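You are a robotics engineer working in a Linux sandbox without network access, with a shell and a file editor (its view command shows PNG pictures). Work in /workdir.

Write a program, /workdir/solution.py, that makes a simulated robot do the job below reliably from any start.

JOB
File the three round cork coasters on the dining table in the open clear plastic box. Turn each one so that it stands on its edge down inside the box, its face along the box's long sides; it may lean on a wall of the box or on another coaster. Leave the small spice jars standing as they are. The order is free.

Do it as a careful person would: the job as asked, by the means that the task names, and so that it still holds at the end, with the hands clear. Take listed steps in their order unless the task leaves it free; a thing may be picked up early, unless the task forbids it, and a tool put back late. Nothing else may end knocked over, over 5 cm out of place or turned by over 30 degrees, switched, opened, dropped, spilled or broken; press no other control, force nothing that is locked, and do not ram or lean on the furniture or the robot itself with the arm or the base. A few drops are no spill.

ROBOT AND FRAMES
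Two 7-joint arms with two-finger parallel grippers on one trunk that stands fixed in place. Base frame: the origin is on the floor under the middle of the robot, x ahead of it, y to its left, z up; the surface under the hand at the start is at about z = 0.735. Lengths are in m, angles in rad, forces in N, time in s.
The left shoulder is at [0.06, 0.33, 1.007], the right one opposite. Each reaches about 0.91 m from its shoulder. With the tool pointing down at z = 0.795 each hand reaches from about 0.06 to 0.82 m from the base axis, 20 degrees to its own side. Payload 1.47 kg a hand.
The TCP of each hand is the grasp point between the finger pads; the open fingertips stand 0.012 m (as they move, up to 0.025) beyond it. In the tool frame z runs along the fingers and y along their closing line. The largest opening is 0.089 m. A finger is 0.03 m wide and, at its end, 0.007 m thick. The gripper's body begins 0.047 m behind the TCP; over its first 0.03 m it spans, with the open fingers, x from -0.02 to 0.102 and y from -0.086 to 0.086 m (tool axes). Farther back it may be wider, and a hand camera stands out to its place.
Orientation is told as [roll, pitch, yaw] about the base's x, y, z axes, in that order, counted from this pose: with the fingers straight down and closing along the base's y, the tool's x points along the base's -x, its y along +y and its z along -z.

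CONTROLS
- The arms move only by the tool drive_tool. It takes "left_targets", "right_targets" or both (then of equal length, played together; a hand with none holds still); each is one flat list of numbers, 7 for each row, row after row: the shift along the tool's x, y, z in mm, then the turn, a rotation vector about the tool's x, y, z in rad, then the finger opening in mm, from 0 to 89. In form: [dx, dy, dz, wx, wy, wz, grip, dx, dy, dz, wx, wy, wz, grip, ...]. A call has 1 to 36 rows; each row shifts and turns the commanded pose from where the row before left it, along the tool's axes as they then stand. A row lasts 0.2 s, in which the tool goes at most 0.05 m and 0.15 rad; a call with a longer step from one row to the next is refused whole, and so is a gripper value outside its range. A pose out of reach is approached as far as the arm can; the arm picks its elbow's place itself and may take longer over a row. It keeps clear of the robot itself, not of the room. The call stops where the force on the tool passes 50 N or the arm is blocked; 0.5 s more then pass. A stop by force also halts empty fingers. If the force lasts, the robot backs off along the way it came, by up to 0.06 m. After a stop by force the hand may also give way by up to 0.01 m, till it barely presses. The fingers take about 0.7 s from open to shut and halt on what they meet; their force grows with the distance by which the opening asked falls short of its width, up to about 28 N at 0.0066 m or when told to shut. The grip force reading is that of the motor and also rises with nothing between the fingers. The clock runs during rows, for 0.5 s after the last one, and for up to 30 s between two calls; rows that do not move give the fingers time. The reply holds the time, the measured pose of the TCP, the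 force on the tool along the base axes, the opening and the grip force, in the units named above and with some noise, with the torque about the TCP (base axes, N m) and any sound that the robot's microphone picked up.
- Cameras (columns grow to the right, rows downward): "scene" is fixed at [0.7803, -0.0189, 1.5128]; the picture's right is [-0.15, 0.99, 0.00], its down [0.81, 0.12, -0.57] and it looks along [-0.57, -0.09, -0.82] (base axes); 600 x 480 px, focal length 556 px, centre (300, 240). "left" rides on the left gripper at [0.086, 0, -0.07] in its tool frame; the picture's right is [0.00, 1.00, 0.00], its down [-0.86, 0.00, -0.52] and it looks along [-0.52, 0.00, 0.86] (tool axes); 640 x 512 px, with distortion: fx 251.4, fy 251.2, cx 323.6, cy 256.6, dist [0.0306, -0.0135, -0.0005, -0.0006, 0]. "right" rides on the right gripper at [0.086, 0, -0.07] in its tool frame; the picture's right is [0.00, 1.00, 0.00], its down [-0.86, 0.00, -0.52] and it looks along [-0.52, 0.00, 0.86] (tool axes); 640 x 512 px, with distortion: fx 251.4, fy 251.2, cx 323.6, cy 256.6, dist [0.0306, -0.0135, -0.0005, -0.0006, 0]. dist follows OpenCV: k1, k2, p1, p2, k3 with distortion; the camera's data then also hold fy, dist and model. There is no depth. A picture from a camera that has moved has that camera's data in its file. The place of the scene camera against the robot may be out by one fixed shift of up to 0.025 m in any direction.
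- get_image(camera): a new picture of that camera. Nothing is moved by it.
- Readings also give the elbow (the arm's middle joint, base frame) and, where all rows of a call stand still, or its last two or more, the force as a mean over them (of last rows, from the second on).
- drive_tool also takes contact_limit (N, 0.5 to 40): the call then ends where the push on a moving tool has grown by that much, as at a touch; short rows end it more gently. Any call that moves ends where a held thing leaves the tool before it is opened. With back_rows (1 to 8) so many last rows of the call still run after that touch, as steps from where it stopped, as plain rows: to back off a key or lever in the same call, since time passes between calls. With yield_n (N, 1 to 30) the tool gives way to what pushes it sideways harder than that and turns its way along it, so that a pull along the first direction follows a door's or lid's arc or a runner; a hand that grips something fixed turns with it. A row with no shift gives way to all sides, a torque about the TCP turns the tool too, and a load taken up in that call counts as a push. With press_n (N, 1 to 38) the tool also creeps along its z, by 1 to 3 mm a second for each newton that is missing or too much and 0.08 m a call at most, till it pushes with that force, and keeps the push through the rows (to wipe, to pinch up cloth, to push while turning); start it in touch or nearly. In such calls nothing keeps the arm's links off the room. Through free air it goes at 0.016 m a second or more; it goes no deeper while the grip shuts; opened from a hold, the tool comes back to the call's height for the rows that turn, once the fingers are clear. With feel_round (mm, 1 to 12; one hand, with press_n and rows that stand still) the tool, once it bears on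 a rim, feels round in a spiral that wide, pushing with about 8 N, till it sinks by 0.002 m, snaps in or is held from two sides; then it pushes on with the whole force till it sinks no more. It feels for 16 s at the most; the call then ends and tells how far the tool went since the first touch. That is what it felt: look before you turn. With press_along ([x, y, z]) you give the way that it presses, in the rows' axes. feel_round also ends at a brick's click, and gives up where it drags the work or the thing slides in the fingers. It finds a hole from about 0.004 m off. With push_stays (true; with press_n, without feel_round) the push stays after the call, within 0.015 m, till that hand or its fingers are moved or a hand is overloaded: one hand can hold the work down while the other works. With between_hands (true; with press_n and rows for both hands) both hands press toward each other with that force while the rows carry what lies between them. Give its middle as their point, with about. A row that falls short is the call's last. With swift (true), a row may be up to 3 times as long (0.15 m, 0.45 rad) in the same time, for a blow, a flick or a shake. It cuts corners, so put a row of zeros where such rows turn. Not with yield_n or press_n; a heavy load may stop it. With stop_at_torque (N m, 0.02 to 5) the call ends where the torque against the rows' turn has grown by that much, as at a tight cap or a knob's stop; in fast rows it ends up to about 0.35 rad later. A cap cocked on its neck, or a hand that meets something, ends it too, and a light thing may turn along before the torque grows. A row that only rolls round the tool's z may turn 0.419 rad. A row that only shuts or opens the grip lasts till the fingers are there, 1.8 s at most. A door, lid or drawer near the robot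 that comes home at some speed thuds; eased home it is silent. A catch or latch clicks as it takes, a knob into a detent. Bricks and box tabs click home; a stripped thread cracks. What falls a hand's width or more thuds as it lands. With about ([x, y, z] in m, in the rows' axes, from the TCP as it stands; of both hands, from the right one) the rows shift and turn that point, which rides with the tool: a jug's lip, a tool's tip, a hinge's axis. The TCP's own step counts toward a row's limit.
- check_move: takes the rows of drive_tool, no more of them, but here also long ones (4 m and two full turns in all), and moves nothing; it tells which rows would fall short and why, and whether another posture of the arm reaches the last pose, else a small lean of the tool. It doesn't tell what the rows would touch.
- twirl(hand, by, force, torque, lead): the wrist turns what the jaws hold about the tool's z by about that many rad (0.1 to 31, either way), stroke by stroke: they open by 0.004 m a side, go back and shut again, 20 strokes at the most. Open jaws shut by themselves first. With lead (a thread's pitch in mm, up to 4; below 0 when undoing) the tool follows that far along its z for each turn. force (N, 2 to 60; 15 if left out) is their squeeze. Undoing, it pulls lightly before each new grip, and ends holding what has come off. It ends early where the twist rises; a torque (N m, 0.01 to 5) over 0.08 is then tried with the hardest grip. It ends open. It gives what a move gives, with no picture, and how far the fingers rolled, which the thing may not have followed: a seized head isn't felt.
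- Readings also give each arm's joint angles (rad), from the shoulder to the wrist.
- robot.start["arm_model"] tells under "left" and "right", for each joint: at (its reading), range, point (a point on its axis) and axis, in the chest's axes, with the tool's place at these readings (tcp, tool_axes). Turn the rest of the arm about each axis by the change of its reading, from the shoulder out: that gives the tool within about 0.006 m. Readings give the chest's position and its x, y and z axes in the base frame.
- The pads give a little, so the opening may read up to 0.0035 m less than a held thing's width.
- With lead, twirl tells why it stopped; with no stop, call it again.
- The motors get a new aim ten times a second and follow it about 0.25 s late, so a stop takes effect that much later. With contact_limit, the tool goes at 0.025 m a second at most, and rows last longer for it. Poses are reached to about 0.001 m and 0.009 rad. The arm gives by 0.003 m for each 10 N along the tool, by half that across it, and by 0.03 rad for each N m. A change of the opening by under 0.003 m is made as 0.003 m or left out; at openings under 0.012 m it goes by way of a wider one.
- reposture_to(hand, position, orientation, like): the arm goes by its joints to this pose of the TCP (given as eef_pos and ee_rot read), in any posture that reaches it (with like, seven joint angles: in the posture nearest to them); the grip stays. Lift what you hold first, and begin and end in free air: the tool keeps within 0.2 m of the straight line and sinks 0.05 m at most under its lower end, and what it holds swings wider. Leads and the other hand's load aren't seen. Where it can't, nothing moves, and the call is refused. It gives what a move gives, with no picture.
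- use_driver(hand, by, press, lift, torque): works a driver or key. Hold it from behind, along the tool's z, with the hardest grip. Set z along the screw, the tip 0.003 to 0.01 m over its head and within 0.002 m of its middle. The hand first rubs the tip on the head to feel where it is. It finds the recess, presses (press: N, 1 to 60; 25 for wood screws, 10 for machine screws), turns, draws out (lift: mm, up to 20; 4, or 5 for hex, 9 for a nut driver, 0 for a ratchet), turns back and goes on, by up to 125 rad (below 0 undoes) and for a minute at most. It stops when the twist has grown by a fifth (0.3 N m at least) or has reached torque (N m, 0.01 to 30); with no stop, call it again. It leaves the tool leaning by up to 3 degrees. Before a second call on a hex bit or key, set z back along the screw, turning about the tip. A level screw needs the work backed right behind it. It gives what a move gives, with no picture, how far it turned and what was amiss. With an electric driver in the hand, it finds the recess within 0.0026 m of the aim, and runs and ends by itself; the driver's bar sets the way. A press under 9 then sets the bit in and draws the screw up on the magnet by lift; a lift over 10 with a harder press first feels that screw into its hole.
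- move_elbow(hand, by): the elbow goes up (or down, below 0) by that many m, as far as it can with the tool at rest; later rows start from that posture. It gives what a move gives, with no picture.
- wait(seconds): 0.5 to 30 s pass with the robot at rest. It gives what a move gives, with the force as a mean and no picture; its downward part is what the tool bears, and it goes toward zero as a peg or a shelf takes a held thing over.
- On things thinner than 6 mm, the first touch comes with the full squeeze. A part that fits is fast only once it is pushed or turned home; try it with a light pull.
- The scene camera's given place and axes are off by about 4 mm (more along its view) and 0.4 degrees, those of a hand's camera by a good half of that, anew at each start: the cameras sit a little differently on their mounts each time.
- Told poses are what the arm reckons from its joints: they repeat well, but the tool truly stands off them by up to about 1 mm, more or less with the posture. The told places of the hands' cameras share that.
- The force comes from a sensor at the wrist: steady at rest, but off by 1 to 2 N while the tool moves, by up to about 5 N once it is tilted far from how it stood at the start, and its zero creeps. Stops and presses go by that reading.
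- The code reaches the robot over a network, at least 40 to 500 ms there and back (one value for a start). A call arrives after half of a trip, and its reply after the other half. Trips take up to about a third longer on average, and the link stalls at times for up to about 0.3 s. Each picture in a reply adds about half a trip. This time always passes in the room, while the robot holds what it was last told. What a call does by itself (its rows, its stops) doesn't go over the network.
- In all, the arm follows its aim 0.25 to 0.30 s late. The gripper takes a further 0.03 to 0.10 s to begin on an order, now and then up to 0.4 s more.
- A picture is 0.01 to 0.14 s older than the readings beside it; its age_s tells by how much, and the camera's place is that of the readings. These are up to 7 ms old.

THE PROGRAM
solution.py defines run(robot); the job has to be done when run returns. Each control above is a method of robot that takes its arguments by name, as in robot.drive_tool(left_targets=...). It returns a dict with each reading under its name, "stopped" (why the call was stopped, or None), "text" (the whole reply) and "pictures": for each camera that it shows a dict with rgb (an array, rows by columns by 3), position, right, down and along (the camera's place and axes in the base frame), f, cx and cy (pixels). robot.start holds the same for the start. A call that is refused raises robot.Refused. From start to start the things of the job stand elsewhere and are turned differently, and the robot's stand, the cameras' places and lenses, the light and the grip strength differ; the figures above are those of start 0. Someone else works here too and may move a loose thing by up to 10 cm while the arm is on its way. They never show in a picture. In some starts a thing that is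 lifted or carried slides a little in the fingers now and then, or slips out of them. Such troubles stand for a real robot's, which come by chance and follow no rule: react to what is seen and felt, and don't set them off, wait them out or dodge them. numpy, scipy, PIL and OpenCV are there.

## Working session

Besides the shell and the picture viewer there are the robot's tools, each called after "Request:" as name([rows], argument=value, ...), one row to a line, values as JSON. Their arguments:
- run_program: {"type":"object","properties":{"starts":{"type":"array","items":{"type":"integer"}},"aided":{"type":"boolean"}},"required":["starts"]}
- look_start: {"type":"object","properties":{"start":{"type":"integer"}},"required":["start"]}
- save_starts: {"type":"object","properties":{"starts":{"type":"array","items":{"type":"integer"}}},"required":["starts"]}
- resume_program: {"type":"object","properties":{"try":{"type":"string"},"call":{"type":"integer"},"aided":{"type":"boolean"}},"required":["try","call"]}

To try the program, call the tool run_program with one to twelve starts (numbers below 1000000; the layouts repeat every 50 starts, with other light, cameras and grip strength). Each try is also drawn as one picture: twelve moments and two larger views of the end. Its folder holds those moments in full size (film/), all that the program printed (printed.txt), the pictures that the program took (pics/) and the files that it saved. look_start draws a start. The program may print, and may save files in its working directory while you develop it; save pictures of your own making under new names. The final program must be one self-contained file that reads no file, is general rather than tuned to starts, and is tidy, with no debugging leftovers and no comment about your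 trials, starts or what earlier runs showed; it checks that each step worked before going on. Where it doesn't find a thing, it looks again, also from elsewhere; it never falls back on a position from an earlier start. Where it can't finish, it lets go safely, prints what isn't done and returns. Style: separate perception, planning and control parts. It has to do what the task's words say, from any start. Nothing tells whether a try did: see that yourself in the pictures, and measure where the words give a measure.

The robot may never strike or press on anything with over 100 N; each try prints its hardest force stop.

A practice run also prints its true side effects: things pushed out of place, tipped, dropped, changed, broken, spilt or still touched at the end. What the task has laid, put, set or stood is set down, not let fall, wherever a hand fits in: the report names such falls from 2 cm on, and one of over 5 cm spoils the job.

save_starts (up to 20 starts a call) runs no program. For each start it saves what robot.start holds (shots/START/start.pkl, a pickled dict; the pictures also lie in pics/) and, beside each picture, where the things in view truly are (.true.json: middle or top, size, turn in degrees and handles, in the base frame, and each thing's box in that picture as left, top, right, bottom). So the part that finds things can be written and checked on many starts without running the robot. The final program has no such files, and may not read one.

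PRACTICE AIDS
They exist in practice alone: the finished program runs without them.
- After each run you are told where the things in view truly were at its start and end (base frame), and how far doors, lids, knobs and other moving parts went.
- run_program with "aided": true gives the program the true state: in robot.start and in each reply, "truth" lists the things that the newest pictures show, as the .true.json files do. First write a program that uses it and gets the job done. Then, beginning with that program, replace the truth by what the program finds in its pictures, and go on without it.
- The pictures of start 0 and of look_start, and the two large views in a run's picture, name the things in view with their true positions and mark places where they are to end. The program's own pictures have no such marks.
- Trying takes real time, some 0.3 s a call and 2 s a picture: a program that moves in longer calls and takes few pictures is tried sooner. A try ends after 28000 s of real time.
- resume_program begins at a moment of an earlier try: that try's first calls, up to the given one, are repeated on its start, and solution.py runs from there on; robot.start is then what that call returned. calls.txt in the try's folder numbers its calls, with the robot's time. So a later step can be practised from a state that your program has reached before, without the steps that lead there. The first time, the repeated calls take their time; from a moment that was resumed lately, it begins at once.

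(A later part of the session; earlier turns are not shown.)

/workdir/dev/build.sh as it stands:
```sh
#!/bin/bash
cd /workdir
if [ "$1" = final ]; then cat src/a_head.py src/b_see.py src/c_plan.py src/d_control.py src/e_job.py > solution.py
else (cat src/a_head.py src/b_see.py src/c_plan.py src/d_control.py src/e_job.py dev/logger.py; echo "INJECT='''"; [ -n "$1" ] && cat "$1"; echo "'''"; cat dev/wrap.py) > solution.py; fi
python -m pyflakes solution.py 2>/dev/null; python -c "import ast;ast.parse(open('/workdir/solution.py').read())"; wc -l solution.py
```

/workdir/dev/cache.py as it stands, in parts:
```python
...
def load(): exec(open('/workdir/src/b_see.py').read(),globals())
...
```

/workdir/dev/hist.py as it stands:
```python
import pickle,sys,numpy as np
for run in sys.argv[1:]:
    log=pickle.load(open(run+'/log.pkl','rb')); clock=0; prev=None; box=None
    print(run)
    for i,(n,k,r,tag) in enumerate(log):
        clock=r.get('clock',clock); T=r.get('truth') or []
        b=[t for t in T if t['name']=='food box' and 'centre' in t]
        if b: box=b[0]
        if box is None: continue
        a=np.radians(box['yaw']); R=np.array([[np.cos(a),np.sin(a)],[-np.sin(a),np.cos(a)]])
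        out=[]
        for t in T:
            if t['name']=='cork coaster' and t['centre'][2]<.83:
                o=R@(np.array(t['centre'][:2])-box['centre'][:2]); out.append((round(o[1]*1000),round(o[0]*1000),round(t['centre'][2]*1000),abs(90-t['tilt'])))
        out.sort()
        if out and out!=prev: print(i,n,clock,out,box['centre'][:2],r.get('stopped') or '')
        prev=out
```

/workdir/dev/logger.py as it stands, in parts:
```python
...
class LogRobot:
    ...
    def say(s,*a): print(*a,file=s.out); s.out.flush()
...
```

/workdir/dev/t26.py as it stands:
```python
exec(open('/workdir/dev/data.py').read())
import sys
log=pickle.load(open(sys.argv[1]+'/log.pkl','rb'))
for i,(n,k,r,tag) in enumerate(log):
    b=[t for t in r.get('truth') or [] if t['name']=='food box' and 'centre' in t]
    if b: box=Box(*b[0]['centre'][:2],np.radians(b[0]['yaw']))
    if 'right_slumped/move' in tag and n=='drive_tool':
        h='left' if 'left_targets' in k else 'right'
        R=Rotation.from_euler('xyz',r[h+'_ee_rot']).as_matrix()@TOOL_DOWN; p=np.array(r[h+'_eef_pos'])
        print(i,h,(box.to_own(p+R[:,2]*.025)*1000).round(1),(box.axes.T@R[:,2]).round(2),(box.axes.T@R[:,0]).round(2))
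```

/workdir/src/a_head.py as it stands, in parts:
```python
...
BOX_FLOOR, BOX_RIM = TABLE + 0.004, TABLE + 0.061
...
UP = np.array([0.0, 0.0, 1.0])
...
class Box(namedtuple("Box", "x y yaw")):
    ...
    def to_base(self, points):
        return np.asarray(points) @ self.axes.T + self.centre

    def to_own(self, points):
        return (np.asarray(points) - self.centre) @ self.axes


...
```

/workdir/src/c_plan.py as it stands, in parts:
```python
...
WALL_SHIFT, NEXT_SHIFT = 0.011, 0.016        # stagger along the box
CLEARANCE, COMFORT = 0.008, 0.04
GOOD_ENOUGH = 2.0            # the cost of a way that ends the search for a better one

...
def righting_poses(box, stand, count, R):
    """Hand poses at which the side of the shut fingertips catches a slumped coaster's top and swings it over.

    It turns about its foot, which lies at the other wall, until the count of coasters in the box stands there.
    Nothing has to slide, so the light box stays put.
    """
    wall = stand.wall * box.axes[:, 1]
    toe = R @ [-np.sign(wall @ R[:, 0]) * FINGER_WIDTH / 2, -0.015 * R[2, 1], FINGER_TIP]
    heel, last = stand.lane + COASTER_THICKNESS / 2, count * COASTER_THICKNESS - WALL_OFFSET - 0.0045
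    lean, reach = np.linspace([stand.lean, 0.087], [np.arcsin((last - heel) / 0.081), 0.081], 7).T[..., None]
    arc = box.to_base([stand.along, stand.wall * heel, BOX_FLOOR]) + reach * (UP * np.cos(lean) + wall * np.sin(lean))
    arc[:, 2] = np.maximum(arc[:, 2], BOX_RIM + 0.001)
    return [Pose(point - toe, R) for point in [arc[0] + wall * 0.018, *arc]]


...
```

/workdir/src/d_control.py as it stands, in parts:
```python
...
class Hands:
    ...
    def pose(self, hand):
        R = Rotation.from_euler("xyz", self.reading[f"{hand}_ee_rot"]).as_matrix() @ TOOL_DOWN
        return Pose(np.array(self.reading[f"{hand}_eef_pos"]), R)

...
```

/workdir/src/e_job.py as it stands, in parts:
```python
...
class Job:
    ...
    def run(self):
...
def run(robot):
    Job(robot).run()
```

```bash
cd /workdir && python dev/t26.py runs/035_start26 2>&1 | head -60; python dev/hist.py runs/035_start26 2>&1 | head -40; grep -n '#' runs/035_start26/trace.txt | head -30
```

```text
35 right [-13.4  76.2 822.8] [-0.44 -0.13 -0.89] [-0.    0.99 -0.15]
36 right [-12.5  18.6 821.3] [-0.44 -0.13 -0.89] [ 0.    0.99 -0.15]
37 right [-12.5 -15.5 819.9] [-0.44 -0.13 -0.89] [ 0.    0.99 -0.15]
38 right [-14.2  73.3 926. ] [-0.44 -0.13 -0.89] [-0.    0.99 -0.15]
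59 right [-12.6  74.7 822.3] [-0.44 -0.14 -0.89] [-0.    0.99 -0.15]
60 right [-12.7  10.  820.4] [-0.45 -0.13 -0.88] [-0.    0.99 -0.15]
61 right [-13.2 -17.2 819.8] [-0.45 -0.13 -0.88] [-0.    0.99 -0.15]
62 right [-14.9  72.6 924.7] [-0.44 -0.13 -0.89] [-0.    0.99 -0.15]
83 right [-11.7  72.2 820.2] [-0.45 -0.13 -0.88] [ 0.    0.99 -0.15]
84 right [-13.4   9.1 819.9] [-0.45 -0.13 -0.88] [ 0.01  0.99 -0.15]
85 right [-13.8 -16.2 819.9] [-0.45 -0.13 -0.88] [ 0.01  0.99 -0.15]
86 right [-13.8  68.6 922.7] [-0.44 -0.13 -0.89] [ 0.01  0.99 -0.15]
107 right [-10.9  71.8 819.5] [-0.44 -0.13 -0.89] [-0.    0.99 -0.15]
108 right [-13.6  10.3 820.3] [-0.44 -0.13 -0.89] [-0.    0.99 -0.14]
109 right [-14.7 -14.8 820.1] [-0.44 -0.13 -0.89] [-0.    0.99 -0.14]
110 right [-13.6  69.9 922.7] [-0.44 -0.14 -0.89] [-0.    0.99 -0.15]
runs/035_start26
16 drive_tool 47.6 [(27, -8, 781, 29)] [0.461, -0.019] 
17 drive_tool 48.8 [(24, -8, 779, 33)] [0.461, -0.019] 
18 wait 52.4 [(10, -8, 772, 46)] [0.461, -0.019] 
36 drive_tool 91.6 [(8, -8, 771, 48)] [0.461, -0.019] 
60 drive_tool 145.7 [(5, -8, 770, 50)] [0.461, -0.019] 
84 drive_tool 199.5 [(3, -8, 770, 50)] [0.461, -0.019] 
108 drive_tool 249.3 [(4, -8, 770, 50)] [0.459, -0.019] 
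9:# survey  [[0.449, 0.18, 0.834], [0.449, -0.201, 0.834], [0.368, -0.001, 0.834]]
26:# DROP 1.0450626891441692
41:# check box err 1 -1 0.1 [[-1.0, 0.787, 0.009, 0.034, -0.023]]
43:# survey  [[0.449, -0.201, 0.834], [0.369, -0.001, 0.834]]
57:# check box err 0 -1 -0.4 [[-1.0, 0.813, 0.008, 0.033, -0.02]]
73:# check box err 0 -1 0.1 [[-1.0, 0.811, 0.009, 0.033, -0.024]]
75:# survey  [[0.449, -0.201, 0.834], [0.369, -0.001, 0.834]]
89:# check box err 1 -1 -1.1 [[-1.0, 0.844, 0.008, 0.033, -0.003]]
105:# check box err 1 -1 -0.4 [[-1.0, 0.842, 0.009, 0.033, -0.012]]
107:# survey  [[0.449, -0.201, 0.834], [0.369, -0.001, 0.834]]
121:# check box err -0 -1 -1.2 [[-1.0, 0.851, 0.008, 0.033, -0.003]]
137:# check box err 1 -1 0.3 [[-1.0, 0.85, 0.009, 0.033, -0.025]]
139:# survey  [[0.449, -0.201, 0.834], [0.368, -0.0, 0.834]]
153:# check box err 0 -1 -0.1 [[-1.0, 0.849, 0.009, 0.033, -0.023]]
169:# check box err 0 -1 -0.9 [[-1.0, 0.853, 0.008, 0.033, -0.005]]
171:# survey  [[0.449, -0.201, 0.834], [0.369, -0.001, 0.834]]
186:# check box err 1 -1 0.5 [[-1.0, 0.846, 0.009, 0.032, -0.027]]
188:# survey  [[0.449, -0.201, 0.834], [0.368, -0.001, 0.834]]
203:# check box err 1 -1 0.4 [[-1.0, 0.848, 0.009, 0.033, -0.025]]
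205:# survey  [[0.449, -0.201, 0.834], [0.369, -0.001, 0.834]]
```

View /workdir/runs/035_start26/film.png

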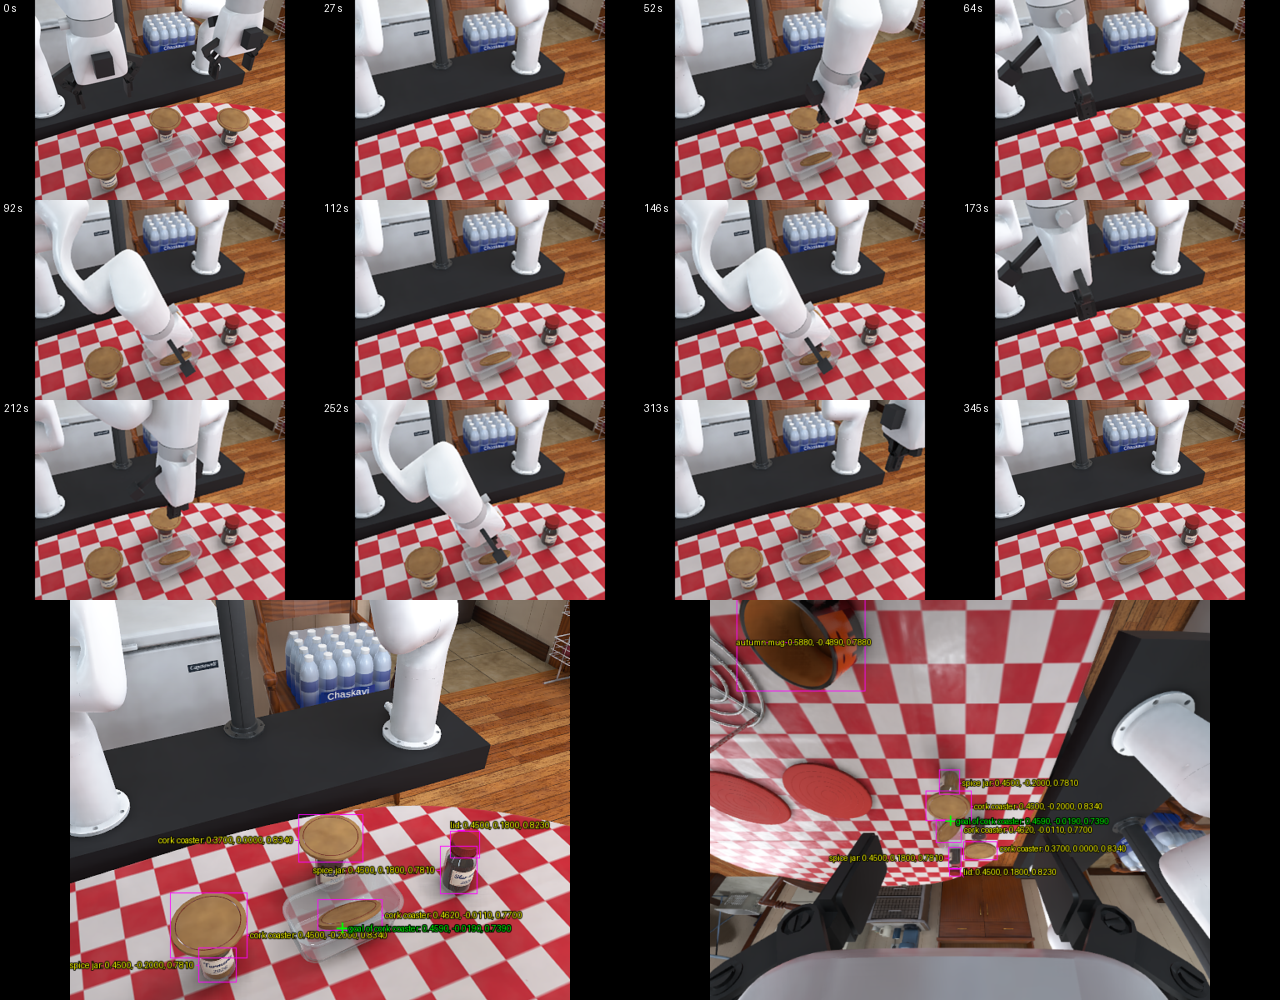

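```bash
cd /workdir && cat dev/logger.py dev/hist.py && cat > dev/inj_s26.py <<'E'
SRC='035_start26'
G=job.run.__func__.__globals__
G['MOST_SETBACKS']=1
mv=job.hands.move
def move(hand,goals,pace,**k):
    if len(goals)==8:
        for g in goals:
            mv(hand,[g],pace,**k); r.get_image(camera='scene')
            p=job.hands.pose(hand); r.say('# swing',(job.box.to_own(p.p+p.R[:,2]*.025)*1000).round(1),job.hands.reading[hand+'_contact_force'])
    else: mv(hand,goals,pace,**k)
job.hands.move=move
E
dev/build.sh dev/inj_s26.py
```

```text
import pickle, time
class LogRobot:
    """Development wrapper: records every call with readings, pictures and truth."""
    def __init__(s,robot):
        s.r=robot; s.start=robot.start; s.Refused=robot.Refused; s.log=[('start',{},robot.start,'start')]; s.tag=''; s.truth={}; s.true=[]; s.last=robot.start; s.out=open('trace.txt','w')
        s.note(robot.start)
    def note(s,r):
        if r.get('truth'): s.true=r['truth']
    def say(s,*a): print(*a,file=s.out); s.out.flush()
    def __getattr__(s,n):
        f=getattr(s.r,n)
        def g(**k):
            import inspect
            tag='/'.join(fr.function for fr in inspect.stack(0)[1:6][::-1] if not fr.function.startswith(('_','<')))
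            try: r=f(**k)
            except s.Refused as e:
                s.say(len(s.log),n,tag,'REFUSED',e,k if n!='drive_tool' else ''); raise
            s.log.append((n,k,r,tag)); s.note(r)
            if 'clock' in r:
                s.last=r; h=k.get('hand') or ('left' if 'left_targets' in k else 'right')
                s.say(len(s.log)-1,n,tag,h,'t',r['clock'],'STOP '+str(r['stopped']) if r['stopped'] else '',r[h+'_eef_pos'],r[h+'_joint angles'],'F',r[h+'_contact_force'],'w',r[h+'_width'],[l for l in r['text'].split('\n') if 'sound' in l or 'heard' in l] or '')
            else: s.say(len(s.log)-1,n,tag,k.get('camera',''))
            if r.get('truth'):
                cur=sorted((t['name'][:4],t['centre'],t['yaw'],t['tilt']) for t in r['truth'] if 'centre' in t and t['name'] in('cork coaster','food box'))
                if n=='get_image': s.say('      true',cur)
            return r
        return g
    def dump(s):
        out=[]
        for n,k,r,tag in s.log:
            r=dict(r); r['pictures']={c:{**p,'rgb':cv2.imencode('.png',p['rgb'][...,::-1])[1]} for c,p in (r.get('pictures') or {}).items()}
            out.append((n,k,r,tag))
        pickle.dump(out,open('log.pkl','wb'))
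import pickle,sys,numpy as np
for run in sys.argv[1:]:
    log=pickle.load(open(run+'/log.pkl','rb')); clock=0; prev=None; box=None
    print(run)
    for i,(n,k,r,tag) in enumerate(log):
        clock=r.get('clock',clock); T=r.get('truth') or []
        b=[t for t in T if t['name']=='food box' and 'centre' in t]
        if b: box=b[0]
        if box is None: continue
        a=np.radians(box['yaw']); R=np.array([[np.cos(a),np.sin(a)],[-np.sin(a),np.cos(a)]])
        out=[]
        for t in T:
            if t['name']=='cork coaster' and t['centre'][2]<.83:
                o=R@(np.array(t['centre'][:2])-box['centre'][:2]); out.append((round(o[1]*1000),round(o[0]*1000),round(t['centre'][2]*1000),abs(90-t['tilt'])))
        out.sort()
        if out and out!=prev: print(i,n,clock,out,box['centre'][:2],r.get('stopped') or '')
        prev=out
1386 solution.py
```

Request:
resume_program(try="035_start26", call=21, aided=true)

```text
start 26: the program ran to its end; ended at 135 s after 43 calls; force stops 0; side effects: none; picture: runs/036_start26/film.png
truly, at the start (base frame, m): cork coaster middle [0.37, 0.0, 0.834], turned 90.0 degrees; food box top [0.461, -0.019, 0.739], turned -86.0 degrees; cork coaster middle [0.45, 0.18, 0.834], turned 90.0 degrees; cork coaster middle [0.45, -0.2, 0.834], turned 90.0 degrees; spice jar middle [0.45, 0.18, 0.781], turned 90.0 degrees; spice jar middle [0.45, -0.2, 0.781], turned 90.0 degrees; spice jar middle [0.37, 0.0, 0.781], turned 90.0 degrees; food box middle [0.461, -0.019, 0.765], turned -86.0 degrees; autumn mug middle [0.588, -0.489, 0.788], turned -130.0 degrees; round trivet middle [0.772, -0.139, 0.739], turned 90.0 degrees
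truly, at the end (base frame, m): cork coaster middle [0.37, 0.0, 0.834], turned 90.0 degrees; food box top [0.461, -0.019, 0.739], turned -86.0 degrees; cork coaster middle [0.466, -0.011, 0.771], turned -31.0 degrees; cork coaster middle [0.45, -0.2, 0.834], turned 90.0 degrees; lid middle [0.45, 0.18, 0.823], turned 90.0 degrees; autumn mug middle [0.588, -0.489, 0.788], turned -130.0 degrees; spice jar middle [0.45, -0.2, 0.781], turned 90.0 degrees; spice jar middle [0.45, 0.18, 0.781], turned 90.0 degrees; plastic tub middle [0.445, -0.71, 0.805], turned 90.0 degrees; oilcloth clip middle [0.232, -0.58, 0.723], turned 90.0 degrees; steel roasting pan middle [0.71, -0.725, 0.937], turned 130.0 degrees
Setback: a coaster stays slumped.
Not done: only 0 of 3 coasters are seen to stand upright in the box.
seen [48] t 134.4
```

```bash
cd /workdir && grep -n -E '# swing|true|# check' runs/036_start26/trace.txt | cut -c1-260; ls runs/036_start26/pics
```

```text
6:      true [('cork', [0.37, 0.0, 0.834], 90.0, 0), ('cork', [0.45, -0.2, 0.834], 90.0, 0), ('cork', [0.47, -0.01, 0.772], -34.0, 44), ('food', [0.461, -0.019, 0.765], -86.0, 0)]
10:      true [('cork', [0.37, 0.0, 0.834], 90.0, 0), ('cork', [0.45, -0.2, 0.834], 90.0, 0), ('cork', [0.47, -0.01, 0.772], -34.0, 44), ('food', [0.461, -0.019, 0.765], -86.0, 0)]
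15:      true [('cork', [0.37, 0.0, 0.834], 90.0, 0), ('cork', [0.45, -0.2, 0.834], 90.0, 0), ('cork', [0.47, -0.01, 0.772], -34.0, 44), ('food', [0.461, -0.019, 0.765], -86.0, 0)]
16:# check box err 0 -1 0.6 [[-1.0, 0.789, 0.009, 0.034, -0.03]]
21:      true [('cork', [0.37, 0.0, 0.834], 90.0, 0), ('cork', [0.45, -0.2, 0.834], 90.0, 0), ('cork', [0.47, -0.01, 0.772], -34.0, 44), ('food', [0.461, -0.019, 0.765], -86.0, 0)]
26:      true [('cork', [0.37, 0.0, 0.834], 90.0, 0), ('cork', [0.45, -0.2, 0.834], 90.0, 0), ('cork', [0.47, -0.01, 0.772], -34.0, 44), ('food', [0.461, -0.019, 0.765], -86.0, 0)]
27:# swing [ 14.9 -74.1 801.4] [-0.2, -0.3, 0.3]
30:      true [('cork', [0.37, 0.0, 0.834], 90.0, 0), ('cork', [0.45, -0.2, 0.834], 90.0, 0), ('cork', [0.47, -0.01, 0.772], -34.0, 44), ('food', [0.461, -0.019, 0.765], -86.0, 0)]
31:# swing [ 14.6 -57.1 800.9] [-0.3, -0.2, 0.4]
34:      true [('cork', [0.37, 0.0, 0.834], 90.0, 0), ('cork', [0.45, -0.2, 0.834], 90.0, 0), ('cork', [0.466, -0.011, 0.771], -31.0, 41), ('food', [0.461, -0.019, 0.765], -86.0, 0)]
35:# swing [ 16.2 -45.9 808.8] [-0.2, 0.1, 0.3]
38:      true [('cork', [0.37, 0.0, 0.834], 90.0, 0), ('cork', [0.45, -0.2, 0.834], 90.0, 0), ('cork', [0.466, -0.011, 0.771], -31.0, 41), ('food', [0.461, -0.019, 0.765], -86.0, 0)]
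39:# swing [ 14.8 -33.  816. ] [0.0, -0.1, 0.7]
42:      true [('cork', [0.37, 0.0, 0.834], 90.0, 0), ('cork', [0.45, -0.2, 0.834], 90.0, 0), ('cork', [0.466, -0.011, 0.771], -31.0, 41), ('food', [0.461, -0.019, 0.765], -86.0, 0)]
43:# swing [ 14.5 -20.8 819.4] [-0.4, -0.1, 0.1]
46:      true [('cork', [0.37, 0.0, 0.834], 90.0, 0), ('cork', [0.45, -0.2, 0.834], 90.0, 0), ('cork', [0.466, -0.011, 0.771], -31.0, 41), ('food', [0.461, -0.019, 0.765], -86.0, 0)]
47:# swing [ 14.8  -8.  821.4] [-0.1, 0.0, 0.3]
50:      true [('cork', [0.37, 0.0, 0.834], 90.0, 0), ('cork', [0.45, -0.2, 0.834], 90.0, 0), ('cork', [0.466, -0.011, 0.771], -31.0, 41), ('food', [0.461, -0.019, 0.765], -86.0, 0)]
51:# swing [ 15.2   5.5 822.5] [-0.1, -0.3, 0.2]
54:      true [('cork', [0.37, 0.0, 0.834], 90.0, 0), ('cork', [0.45, -0.2, 0.834], 90.0, 0), ('cork', [0.466, -0.011, 0.771], -31.0, 41), ('food', [0.461, -0.019, 0.765], -86.0, 0)]
55:# swing [ 15.4  18.5 819.9] [-0.2, -0.1, 0.3]
61:      true [('cork', [0.37, 0.0, 0.834], 90.0, 0), ('cork', [0.45, -0.2, 0.834], 90.0, 0), ('cork', [0.466, -0.011, 0.771], -31.0, 41), ('food', [0.461, -0.019, 0.765], -86.0, 0)]
62:# check box err 1 -1 -0.2 [[-1.0, 0.833, 0.008, 0.033, -0.016]]
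68:      true [('cork', [0.37, 0.0, 0.834], 90.0, 0), ('cork', [0.45, -0.2, 0.834], 90.0, 0), ('cork', [0.466, -0.011, 0.771], -31.0, 41)]
036_left.json
036_left.png
039_right.json
039_right.png
044_right.json
044_right.png
049_right.json
049_right.png
054_scene.json
054_scene.png
056_scene.json
056_scene.png
058_scene.json
058_scene.png
060_scene.json
060_scene.png
062_scene.json
062_scene.png
064_scene.json
064_scene.png
066_scene.json
066_scene.png
068_scene.json
068_scene.png
074_right.json
074_right.png
081_scene.json
081_scene.png
```

```bash
cd /workdir && python - <<'E'
p='src/c_plan.py'; s=open(p).read()
old=s[s.index("    lean, reach = np.linspace([stand.lean, 0.087]"):s.index("    arc[:, 2] = np.maximum(arc[:, 2], BOX_RIM + 0.001)")]
new='''    lean = np.linspace(stand.lean, np.arcsin((last - heel) / SWING_RADIUS), 7)[:, None]
    foot = box.to_base([stand.along, stand.wall * heel, BOX_FLOOR])
    arc = foot + SWING_RADIUS * (UP * np.cos(lean) + wall * np.sin(lean))
'''
s=s.replace(old,new).replace("[arc[0] + wall * 0.018, *arc]","[arc[0] + wall * 0.022, *arc]")
s=s.replace("CLEARANCE, COMFORT = 0.008, 0.04\n","SWING_RADIUS = 0.081         # from a slumped coaster's foot to the fingertips that swing it upright\nCLEARANCE, COMFORT = 0.008, 0.04\n")
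open(p,'w').write(s)
E
cat > dev/inj_res.py <<'E'
SRC='035_start26 020_start27 020_start28 020_start29 020_start33 021_start28'
job.run.__func__.__globals__['MOST_SETBACKS']=3
E
dev/build.sh dev/inj_res.py; ls -d runs/02[6-9]*; for d in runs/02[6-9]*; do echo $d; head -3 $d/calls.txt; cat $d/printed.txt; done; cat dev/inj_drop.py
```

```text
1379 solution.py
runs/026_start28
runs/027_start27
runs/028_start33
runs/029_start28
runs/026_start28
1 6.2 s reposture_to
2 6.2 s get_image
3 8.3 s reposture_to
All coasters stand in the box.
right_slumped r:l7 l:l6 seen [10, 7, 8] t 205.4
runs/027_start27
1 6.3 s reposture_to
2 6.5 s get_image
3 8.8 s reposture_to
All coasters stand in the box.
right_slumped l:l7 seen [5, 8, 5] t 224.8
runs/028_start33
1 6.3 s reposture_to
2 6.5 s get_image
3 8.8 s reposture_to
All coasters stand in the box.
right_slumped l:l7 seen [6, 2, 5] t 222.5
runs/029_start28
1 6.2 s reposture_to
2 6.3 s get_image
3 9.0 s reposture_to
Not done: only 2 of 3 coasters are seen to stand upright in the box.
right_slumped right_slumped seen [8, 11] t 352.1
import inspect
rng=np.random.default_rng(int(abs(robot.start['left_eef_pos'][0]*1e4+robot.start['right_eef_pos'][1]*1e6)))
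drive=job.hands._drive; state={'n':0,'at':[int(rng.integers(3))]}
def faulty(hand,rows,**k):
    names=[f.function for f in inspect.stack(0)[1:3]]
    if names==['follow','carry_to_box'] and len(rows)>8:
        state['n']+=1
        if state['n']-1 in state['at']:
            f=rng.uniform(.05,1.1); drive(hand,rows[:max(1,int(len(rows)*f))],**k)
            job.hands.set_opening(hand,.014); job.hands.set_opening(hand,0); r.wait(seconds=3); r.get_image(camera='scene')
            r.notes.append('DROP%.2f'%f); r.say('# DROP',f)
            return 'the held thing left the tool'
    return drive(hand,rows,**k)
job.hands._drive=faulty
```

Request:
resume_program(try="035_start26", call=21, aided=true)

```text
start 26: the program ran to its end; ended at 286 s after 107 calls; force stops 0; side effects: spice tipped; spice was pushed out of place; picture: runs/037_start26/film.png
truly, at the start (base frame, m): cork coaster middle [0.37, 0.0, 0.834], turned 90.0 degrees; food box top [0.461, -0.019, 0.739], turned -86.0 degrees; cork coaster middle [0.45, 0.18, 0.834], turned 90.0 degrees; cork coaster middle [0.45, -0.2, 0.834], turned 90.0 degrees; spice jar middle [0.45, 0.18, 0.781], turned 90.0 degrees; spice jar middle [0.45, -0.2, 0.781], turned 90.0 degrees; spice jar middle [0.37, 0.0, 0.781], turned 90.0 degrees; food box middle [0.461, -0.019, 0.765], turned -86.0 degrees; autumn mug middle [0.588, -0.489, 0.788], turned -130.0 degrees; round trivet middle [0.772, -0.139, 0.739], turned 90.0 degrees
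truly, at the end (base frame, m): cork coaster middle [0.485, 0.001, 0.785], turned 55.0 degrees; food box top [0.46, -0.02, 0.739], turned -86.0 degrees; cork coaster middle [0.426, -0.013, 0.785], turned -94.0 degrees; cork coaster middle [0.494, -0.028, 0.786], turned -116.0 degrees; lid middle [0.45, -0.2, 0.823], turned 90.0 degrees; autumn mug middle [0.588, -0.489, 0.788], turned -130.0 degrees; lid middle [0.527, 0.285, 0.758], turned 176.0 degrees; spice jar middle [0.45, -0.2, 0.781], turned 90.0 degrees; spice jar middle [0.524, 0.243, 0.758], turned 176.0 degrees
Setback: the left hand was stopped: stopped in row 6 (left hand): the force on the tool changed by as much as was asked; the commanded pose now lies on the row's line, as far along as the tool got.
Setback: the left hand was stopped: stopped in row 3 (left hand): the force on the tool changed by as much as was asked; the commanded pose now lies on the row's line, as far along as the tool got.
All coasters stand in the box.
right_slumped r:l7 l:l6 seen [6, 7, 3] t 286.1
```

```bash
cd /workdir && grep -n -E 'STOP|# survey|# slot' runs/037_start26/trace.txt | cut -c1-330; python - <<'E'
import pickle
log=pickle.load(open('/workdir/runs/037_start26/log.pkl','rb')); prev=None
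for i,(n,k,r,tag) in enumerate(log):
    j=[(t['name'],t['centre'],t.get('tilt')) for t in r.get('truth') or [] if t['name'] in('spice jar',) and 'centre' in t and t['centre'][1]>0.1]
    if j and j!=prev: print(i,n,tag,r.get('clock'),j); prev=j
E
```

```text
18:# survey  [[0.449, -0.201, 0.834], [0.369, -0.001, 0.834]]
53:39 drive_tool run/run/file_held/feel_for right t 145.9 STOP stopped in row 13 (right hand): the force on the tool changed by as much as was asked; the commanded pose now lies on the row's line, as far along as the tool got [0.4995, -0.0372, 0.8364] [0.031, 0.421, 0.517, 1.965, 0.047, 0.829, 1.979] F [-0.2, 0.0, 0.8] w 0.006 
56:# slot (-1, -0.011, np.float64(0.028001280028534435)) [  7. -12.]
70:51 drive_tool run/pinch_next/move/follow left t 166.7 STOP stopped in row 6 (left hand): the force on the tool changed by as much as was asked; the commanded pose now lies on the row's line, as far along as the tool got [0.3387, 0.0549, 0.8372] [0.103, 0.421, 0.007, 2.635, 1.677, 1.538, -1.515] F [-0.1, 1.1, 1.6] w 0.0236 
89:# survey  [[0.368, -0.001, 0.834]]
97:71 drive_tool run/pinch_next/move/follow left t 205.8 STOP stopped in row 3 (left hand): the force on the tool changed by as much as was asked; the commanded pose now lies on the row's line, as far along as the tool got [0.3415, 0.0825, 0.837] [0.068, 0.412, -0.052, 2.642, 1.599, 1.559, -1.529] F [-0.1, 0.8, 1.9] w 0.0236 
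116:# survey  [[0.369, -0.001, 0.834]]
139:# slot (-1, np.float64(0.016), np.float64(0.02045332482565032)) [ 5.83339224 12.        ]
0 start start 56.3 [('spice jar', [0.45, 0.18, 0.781], 0)]
51 drive_tool run/pinch_next/move/follow 166.7 [('spice jar', [0.449, 0.186, 0.783], 7)]
52 drive_tool run/run/withdraw/set_opening 167.7 [('spice jar', [0.45, 0.18, 0.782], 0)]
53 drive_tool run/withdraw/move/follow 172.3 [('spice jar', [0.45, 0.181, 0.781], 0)]
69 drive_tool run/pinch_next/move/follow 204.3 [('spice jar', [0.45, 0.18, 0.782], 0)]
71 drive_tool run/pinch_next/move/follow 205.8 [('spice jar', [0.451, 0.181, 0.782], 1)]
72 drive_tool run/run/withdraw/set_opening 206.8 [('spice jar', [0.45, 0.181, 0.781], 0)]
73 drive_tool run/withdraw/move/follow 211.4 [('spice jar', [0.524, 0.243, 0.758], 90)]
```

View /workdir/runs/037_start26/film.png

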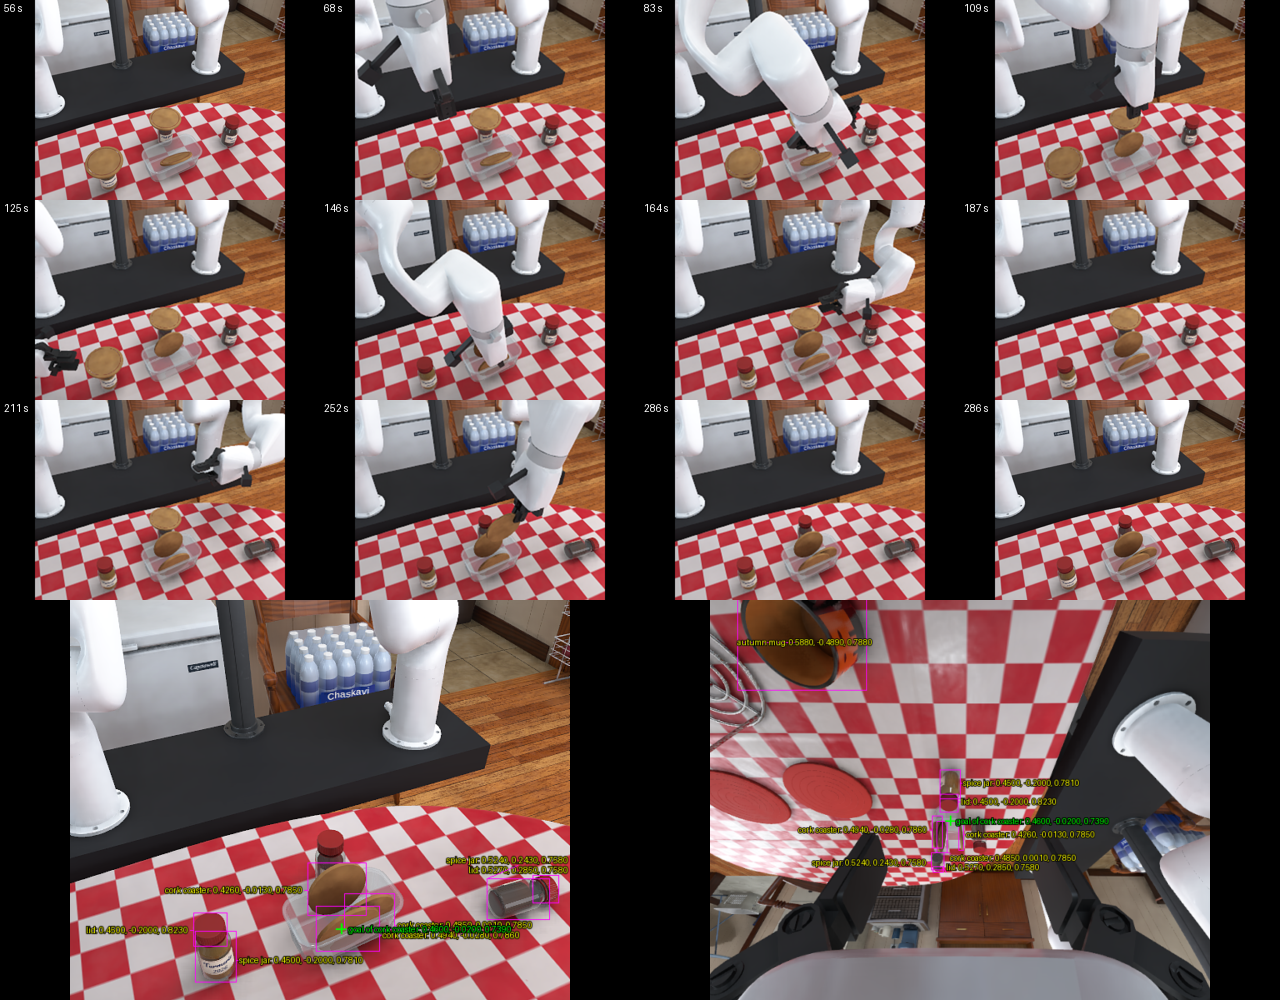

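```bash
cd /workdir && dev/build.sh dev/inj_drop.py
```

```text
1391 solution.py
```

Request:
run_program(starts=[26,22,30,34,35,27,28,33], aided=true)

```text
start 26: the program ran to its end; ended at 203 s after 85 calls; force stops 0; side effects: none; picture: runs/038_start26/film.png
truly, at the start (base frame, m): cork coaster middle [0.37, 0.0, 0.834], turned 90.0 degrees; food box top [0.461, -0.019, 0.739], turned -86.0 degrees; cork coaster middle [0.45, 0.18, 0.834], turned 90.0 degrees; cork coaster middle [0.45, -0.2, 0.834], turned 90.0 degrees; spice jar middle [0.45, 0.18, 0.781], turned 90.0 degrees; spice jar middle [0.45, -0.2, 0.781], turned 90.0 degrees; spice jar middle [0.37, 0.0, 0.781], turned 90.0 degrees; food box middle [0.461, -0.019, 0.765], turned -86.0 degrees; autumn mug middle [0.588, -0.489, 0.788], turned -130.0 degrees; round trivet middle [0.772, -0.139, 0.739], turned 90.0 degrees
truly, at the end (base frame, m): cork coaster middle [0.434, -0.037, 0.786], turned 0.0 degrees; food box top [0.46, -0.02, 0.739], turned -86.0 degrees; cork coaster middle [0.427, -0.011, 0.785], turned -98.0 degrees; cork coaster middle [0.494, -0.028, 0.786], turned -115.0 degrees; lid middle [0.45, -0.2, 0.823], turned 90.0 degrees; lid middle [0.45, 0.18, 0.823], turned 90.0 degrees; autumn mug middle [0.588, -0.489, 0.788], turned -130.0 degrees; spice jar middle [0.45, -0.2, 0.781], turned 90.0 degrees; spice jar middle [0.45, 0.18, 0.781], turned 90.0 degrees; plastic tub middle [0.445, -0.71, 0.805], turned 90.0 degrees; oilcloth clip middle [0.232, -0.58, 0.723], turned 90.0 degrees
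Setback: the left hand was stopped: the held thing left the tool.
All coasters stand in the box.
DROP1.05 right_slumped r:l7 r:l5 seen [5, 8, 5] t 202.9

start 22: the program ran to its end; ended at 222 s after 87 calls; force stops 0; side effects: none; picture: runs/038_start22/film.png
truly, at the start (base frame, m): cork coaster middle [0.37, 0.0, 0.834], turned 90.0 degrees; food box top [0.707, 0.103, 0.739], turned 89.0 degrees; cork coaster middle [0.45, 0.18, 0.834], turned 90.0 degrees; cork coaster middle [0.45, -0.2, 0.834], turned 90.0 degrees; spice jar middle [0.45, -0.2, 0.781], turned 90.0 degrees; spice jar middle [0.45, 0.18, 0.781], turned 90.0 degrees; spice jar middle [0.37, 0.0, 0.781], turned 90.0 degrees; food box middle [0.707, 0.103, 0.765], turned 89.0 degrees; autumn mug middle [0.588, -0.489, 0.788], turned -130.0 degrees; round trivet middle [0.772, -0.139, 0.739], turned 90.0 degrees
truly, at the end (base frame, m): cork coaster middle [0.729, 0.118, 0.785], turned -67.0 degrees; food box top [0.707, 0.104, 0.739], turned 89.0 degrees; cork coaster middle [0.74, 0.096, 0.785], turned -67.0 degrees; cork coaster middle [0.734, 0.101, 0.785], turned 113.0 degrees; plastic box lid middle [0.625, -0.625, 0.988], turned 130.0 degrees; lid middle [0.45, -0.2, 0.823], turned 90.0 degrees; autumn mug middle [0.588, -0.489, 0.788], turned -130.0 degrees; lid middle [0.45, 0.18, 0.823], turned 90.0 degrees; spice jar middle [0.45, -0.2, 0.781], turned 90.0 degrees; spice jar middle [0.45, 0.18, 0.781], turned 90.0 degrees; plastic tub middle [0.445, -0.71, 0.805], turned 90.0 degrees; steel roasting pan middle [0.71, -0.725, 0.937], turned 130.0 degrees
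Setback: the right hand was stopped: the held thing left the tool.
Not done: only 1 of 3 coasters are seen to stand upright in the box.
l:l-7 l:l7 DROP1.07 right_slumped seen [12] t 221.8

start 30: the program ran to its end; ended at 274 s after 107 calls; force stops 0; side effects: none; picture: runs/038_start30/film.png
truly, at the start (base frame, m): cork coaster middle [0.37, 0.05, 0.834], turned 90.0 degrees; food box top [0.729, 0.151, 0.739], turned 9.0 degrees; cork coaster middle [0.45, 0.23, 0.834], turned 90.0 degrees; cork coaster middle [0.45, -0.15, 0.834], turned 90.0 degrees; spice jar middle [0.45, -0.15, 0.781], turned 90.0 degrees; spice jar middle [0.45, 0.23, 0.781], turned 90.0 degrees; spice jar middle [0.37, 0.05, 0.781], turned 90.0 degrees; food box middle [0.729, 0.151, 0.765], turned 9.0 degrees; round trivet middle [0.772, -0.089, 0.739], turned 90.0 degrees; autumn mug middle [0.588, -0.439, 0.788], turned -130.0 degrees
truly, at the end (base frame, m): cork coaster middle [0.73, 0.116, 0.785], turned 24.0 degrees; food box top [0.73, 0.15, 0.739], turned 9.0 degrees; cork coaster middle [0.729, 0.185, 0.785], turned -177.0 degrees; cork coaster middle [0.708, 0.174, 0.785], turned -2.0 degrees; lid middle [0.45, 0.23, 0.823], turned 90.0 degrees; autumn mug middle [0.588, -0.439, 0.788], turned -130.0 degrees; spice jar middle [0.45, 0.23, 0.781], turned 90.0 degrees; lid middle [0.45, -0.15, 0.823], turned 90.0 degrees; plastic tub middle [0.445, -0.66, 0.805], turned 90.0 degrees; spice jar middle [0.45, -0.15, 0.781], turned 90.0 degrees; oilcloth clip middle [0.232, -0.53, 0.723], turned 90.0 degrees; lid middle [0.37, 0.05, 0.823], turned 90.0 degrees; copper roasting pan middle [0.71, -0.675, 0.859], turned 130.0 degrees
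Setback: the right hand was stopped: the held thing left the tool.
All coasters stand in the box.
DROP0.35 r:l7 l:l7 salvage lay_held l:l5 seen [6, 7, 7] t 273.5

start 34: the program ran to its end; ended at 536 s after 213 calls; force stops 0; side effects: coaster was dropped, not set down; picture: runs/038_start34/film.png
truly, at the start (base frame, m): cork coaster middle [0.42, 0.05, 0.834], turned 90.0 degrees; food box top [0.721, 0.137, 0.739], turned -95.0 degrees; cork coaster middle [0.5, 0.23, 0.834], turned 90.0 degrees; cork coaster middle [0.5, -0.15, 0.834], turned 90.0 degrees; spice jar middle [0.5, -0.15, 0.781], turned 90.0 degrees; spice jar middle [0.5, 0.23, 0.781], turned 90.0 degrees; spice jar middle [0.42, 0.05, 0.781], turned 90.0 degrees; food box middle [0.721, 0.137, 0.765], turned -95.0 degrees; autumn mug middle [0.638, -0.439, 0.788], turned -130.0 degrees
truly, at the end (base frame, m): cork coaster middle [0.688, 0.152, 0.786], turned -122.0 degrees; food box top [0.72, 0.139, 0.739], turned -94.0 degrees; cork coaster middle [0.753, 0.127, 0.785], turned -80.0 degrees; cork coaster middle [0.693, 0.128, 0.785], turned -111.0 degrees; lid middle [0.5, 0.23, 0.823], turned 90.0 degrees; spice jar middle [0.5, 0.23, 0.781], turned 90.0 degrees; autumn mug middle [0.638, -0.439, 0.788], turned -130.0 degrees; plastic tub middle [0.495, -0.66, 0.805], turned 90.0 degrees; lid middle [0.5, -0.15, 0.823], turned 90.0 degrees; oilcloth clip middle [0.282, -0.53, 0.723], turned 90.0 degrees; spice jar middle [0.5, -0.15, 0.781], turned 90.0 degrees; lid middle [0.42, 0.05, 0.823], turned 90.0 degrees; steel roasting pan middle [0.76, -0.675, 0.937], turned 130.0 degrees
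Setback: the right hand was stopped: the held thing left the tool.
Setback: the coaster is not in the fingers.
Setback: the left hand was stopped: stopped in row 9 (left hand): the held thing left the tool; the commanded pose is now the measured one.
Setback: the right hand was stopped: stopped in row 9 (right hand): the held thing left the tool; the commanded pose is now the measured one.
Setback: the right hand was stopped: stopped in row 8 (right hand): the held thing left the tool; the commanded pose is now the measured one.
All coasters stand in the box.
l:l-7 l:l7 DROP0.54 salvage salvage salvage lay_held r:l5 seen [8, 8, 7] t 535.4

start 35: the program ran to its end; ended at 282 s after 109 calls; force stops 0; side effects: none; picture: runs/038_start35/film.png
truly, at the start (base frame, m): cork coaster middle [0.37, -0.05, 0.834], turned 90.0 degrees; food box top [0.669, 0.034, 0.739], turned -86.0 degrees; cork coaster middle [0.45, 0.13, 0.834], turned 90.0 degrees; cork coaster middle [0.45, -0.25, 0.834], turned 90.0 degrees; spice jar middle [0.45, 0.13, 0.781], turned 90.0 degrees; spice jar middle [0.45, -0.25, 0.781], turned 90.0 degrees; spice jar middle [0.37, -0.05, 0.781], turned 90.0 degrees; food box middle [0.669, 0.034, 0.765], turned -86.0 degrees
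truly, at the end (base frame, m): cork coaster middle [0.641, 0.039, 0.785], turned 51.0 degrees; food box top [0.675, 0.036, 0.739], turned -86.0 degrees; cork coaster middle [0.708, 0.027, 0.785], turned -47.0 degrees; cork coaster middle [0.7, 0.054, 0.786], turned -88.0 degrees; lid middle [0.45, -0.25, 0.823], turned 90.0 degrees; spice jar middle [0.45, -0.25, 0.781], turned 90.0 degrees; autumn mug middle [0.588, -0.539, 0.788], turned -130.0 degrees; lid middle [0.45, 0.13, 0.823], turned 90.0 degrees; spice jar middle [0.45, 0.13, 0.781], turned 90.0 degrees; plastic tub middle [0.445, -0.76, 0.805], turned 90.0 degrees; oilcloth clip middle [0.232, -0.63, 0.723], turned 90.0 degrees; lid middle [0.37, -0.05, 0.823], turned 90.0 degrees
Setback: the right hand was stopped: the held thing left the tool.
All coasters stand in the box.
l:l0 DROP1.00 r:l7 salvage lay_held l:l5 seen [6, 8, 8] t 281.4

start 27: the program ran to its end; ended at 275 s after 109 calls; force stops 0; side effects: none; picture: runs/038_start27/film.png
truly, at the start (base frame, m): cork coaster middle [0.42, 0.05, 0.834], turned 90.0 degrees; food box top [0.624, 0.165, 0.739], turned -105.0 degrees; cork coaster middle [0.5, 0.23, 0.834], turned 90.0 degrees; cork coaster middle [0.5, -0.15, 0.834], turned 90.0 degrees; spice jar middle [0.42, 0.05, 0.781], turned 90.0 degrees; spice jar middle [0.5, -0.15, 0.781], turned 90.0 degrees; spice jar middle [0.5, 0.23, 0.781], turned 90.0 degrees; food box middle [0.624, 0.165, 0.765], turned -105.0 degrees
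truly, at the end (base frame, m): cork coaster middle [0.655, 0.153, 0.785], turned -65.0 degrees; food box top [0.623, 0.167, 0.739], turned -104.0 degrees; cork coaster middle [0.598, 0.182, 0.785], turned 85.0 degrees; cork coaster middle [0.592, 0.183, 0.785], turned -78.0 degrees; lid middle [0.5, 0.23, 0.823], turned 90.0 degrees; spice jar middle [0.5, 0.23, 0.781], turned 90.0 degrees; autumn mug middle [0.638, -0.439, 0.788], turned -130.0 degrees; lid middle [0.5, -0.15, 0.823], turned 90.0 degrees; oilcloth clip middle [0.282, -0.53, 0.723], turned 90.0 degrees; spice jar middle [0.5, -0.15, 0.781], turned 90.0 degrees; lid middle [0.42, 0.05, 0.823], turned 90.0 degrees; food box middle [0.623, 0.167, 0.765], turned -104.0 degrees
Setback: the left hand was stopped: the held thing left the tool.
Setback: a coaster stays slumped.
Not done: only 2 of 3 coasters are seen to stand upright in the box.
r:l7 DROP0.96 right_slumped l:l7 seen [7, 8] t 274.3

start 28: the program ran to its end; ended at 192 s after 93 calls; force stops 0; side effects: none; picture: runs/038_start28/film.png
truly, at the start (base frame, m): cork coaster middle [0.37, 0.0, 0.834], turned 90.0 degrees; food box top [0.532, 0.013, 0.739], turned 60.0 degrees; cork coaster middle [0.45, 0.18, 0.834], turned 90.0 degrees; cork coaster middle [0.45, -0.2, 0.834], turned 90.0 degrees; spice jar middle [0.45, -0.2, 0.781], turned 90.0 degrees; spice jar middle [0.45, 0.18, 0.781], turned 90.0 degrees; spice jar middle [0.37, 0.0, 0.781], turned 90.0 degrees; food box middle [0.532, 0.013, 0.765], turned 60.0 degrees; autumn mug middle [0.588, -0.489, 0.788], turned -130.0 degrees
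truly, at the end (base frame, m): cork coaster middle [0.556, -0.012, 0.786], turned 132.0 degrees; food box top [0.532, 0.013, 0.739], turned 60.0 degrees; cork coaster middle [0.508, 0.039, 0.786], turned -152.0 degrees; cork coaster middle [0.583, -0.055, 0.768], turned 138.0 degrees; plastic box lid middle [0.625, -0.625, 0.988], turned 130.0 degrees; lid middle [0.45, -0.2, 0.823], turned 90.0 degrees; autumn mug middle [0.588, -0.489, 0.788], turned -130.0 degrees; lid middle [0.45, 0.18, 0.823], turned 90.0 degrees; spice jar middle [0.45, -0.2, 0.781], turned 90.0 degrees; spice jar middle [0.45, 0.18, 0.781], turned 90.0 degrees; plastic tub middle [0.445, -0.71, 0.805], turned 90.0 degrees; oilcloth clip middle [0.232, -0.58, 0.723], turned 90.0 degrees; steel roasting pan middle [0.71, -0.725, 0.937], turned 130.0 degrees
Setback: the right hand was stopped: the held thing left the tool.
Not done: only 2 of 3 coasters are seen to stand upright in the box.
DROP0.71 r:l7 l:l7 seen [8, 13] t 191.6

start 33: the program ran to its end; ended at 179 s after 73 calls; force stops 0; side effects: none; picture: runs/038_start33/film.png
truly, at the start (base frame, m): cork coaster middle [0.37, 0.0, 0.834], turned 90.0 degrees; food box top [0.611, 0.103, 0.739], turned 113.0 degrees; cork coaster middle [0.45, 0.18, 0.834], turned 90.0 degrees; cork coaster middle [0.45, -0.2, 0.834], turned 90.0 degrees; spice jar middle [0.45, -0.2, 0.781], turned 90.0 degrees; spice jar middle [0.37, 0.0, 0.781], turned 90.0 degrees; spice jar middle [0.45, 0.18, 0.781], turned 90.0 degrees; food box middle [0.611, 0.103, 0.765], turned 113.0 degrees; round trivet middle [0.772, -0.139, 0.739], turned 90.0 degrees; autumn mug middle [0.588, -0.489, 0.788], turned -130.0 degrees
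truly, at the end (base frame, m): cork coaster middle [0.624, 0.132, 0.785], turned 61.0 degrees; food box top [0.609, 0.104, 0.739], turned 114.0 degrees; cork coaster middle [0.642, 0.109, 0.785], turned -12.0 degrees; cork coaster middle [0.575, 0.097, 0.785], turned -26.0 degrees; lid middle [0.45, -0.2, 0.823], turned 90.0 degrees; autumn mug middle [0.588, -0.489, 0.788], turned -130.0 degrees; lid middle [0.45, 0.18, 0.823], turned 90.0 degrees; spice jar middle [0.45, -0.2, 0.781], turned 90.0 degrees; spice jar middle [0.45, 0.18, 0.781], turned 90.0 degrees; oilcloth clip middle [0.232, -0.58, 0.723], turned 90.0 degrees; steel roasting pan middle [0.71, -0.725, 0.937], turned 130.0 degrees
Setback: the left hand was stopped: the held thing left the tool.
All coasters stand in the box.
r:l7 DROP0.96 l:l10 seen [12, 13, 7] t 178.8
```

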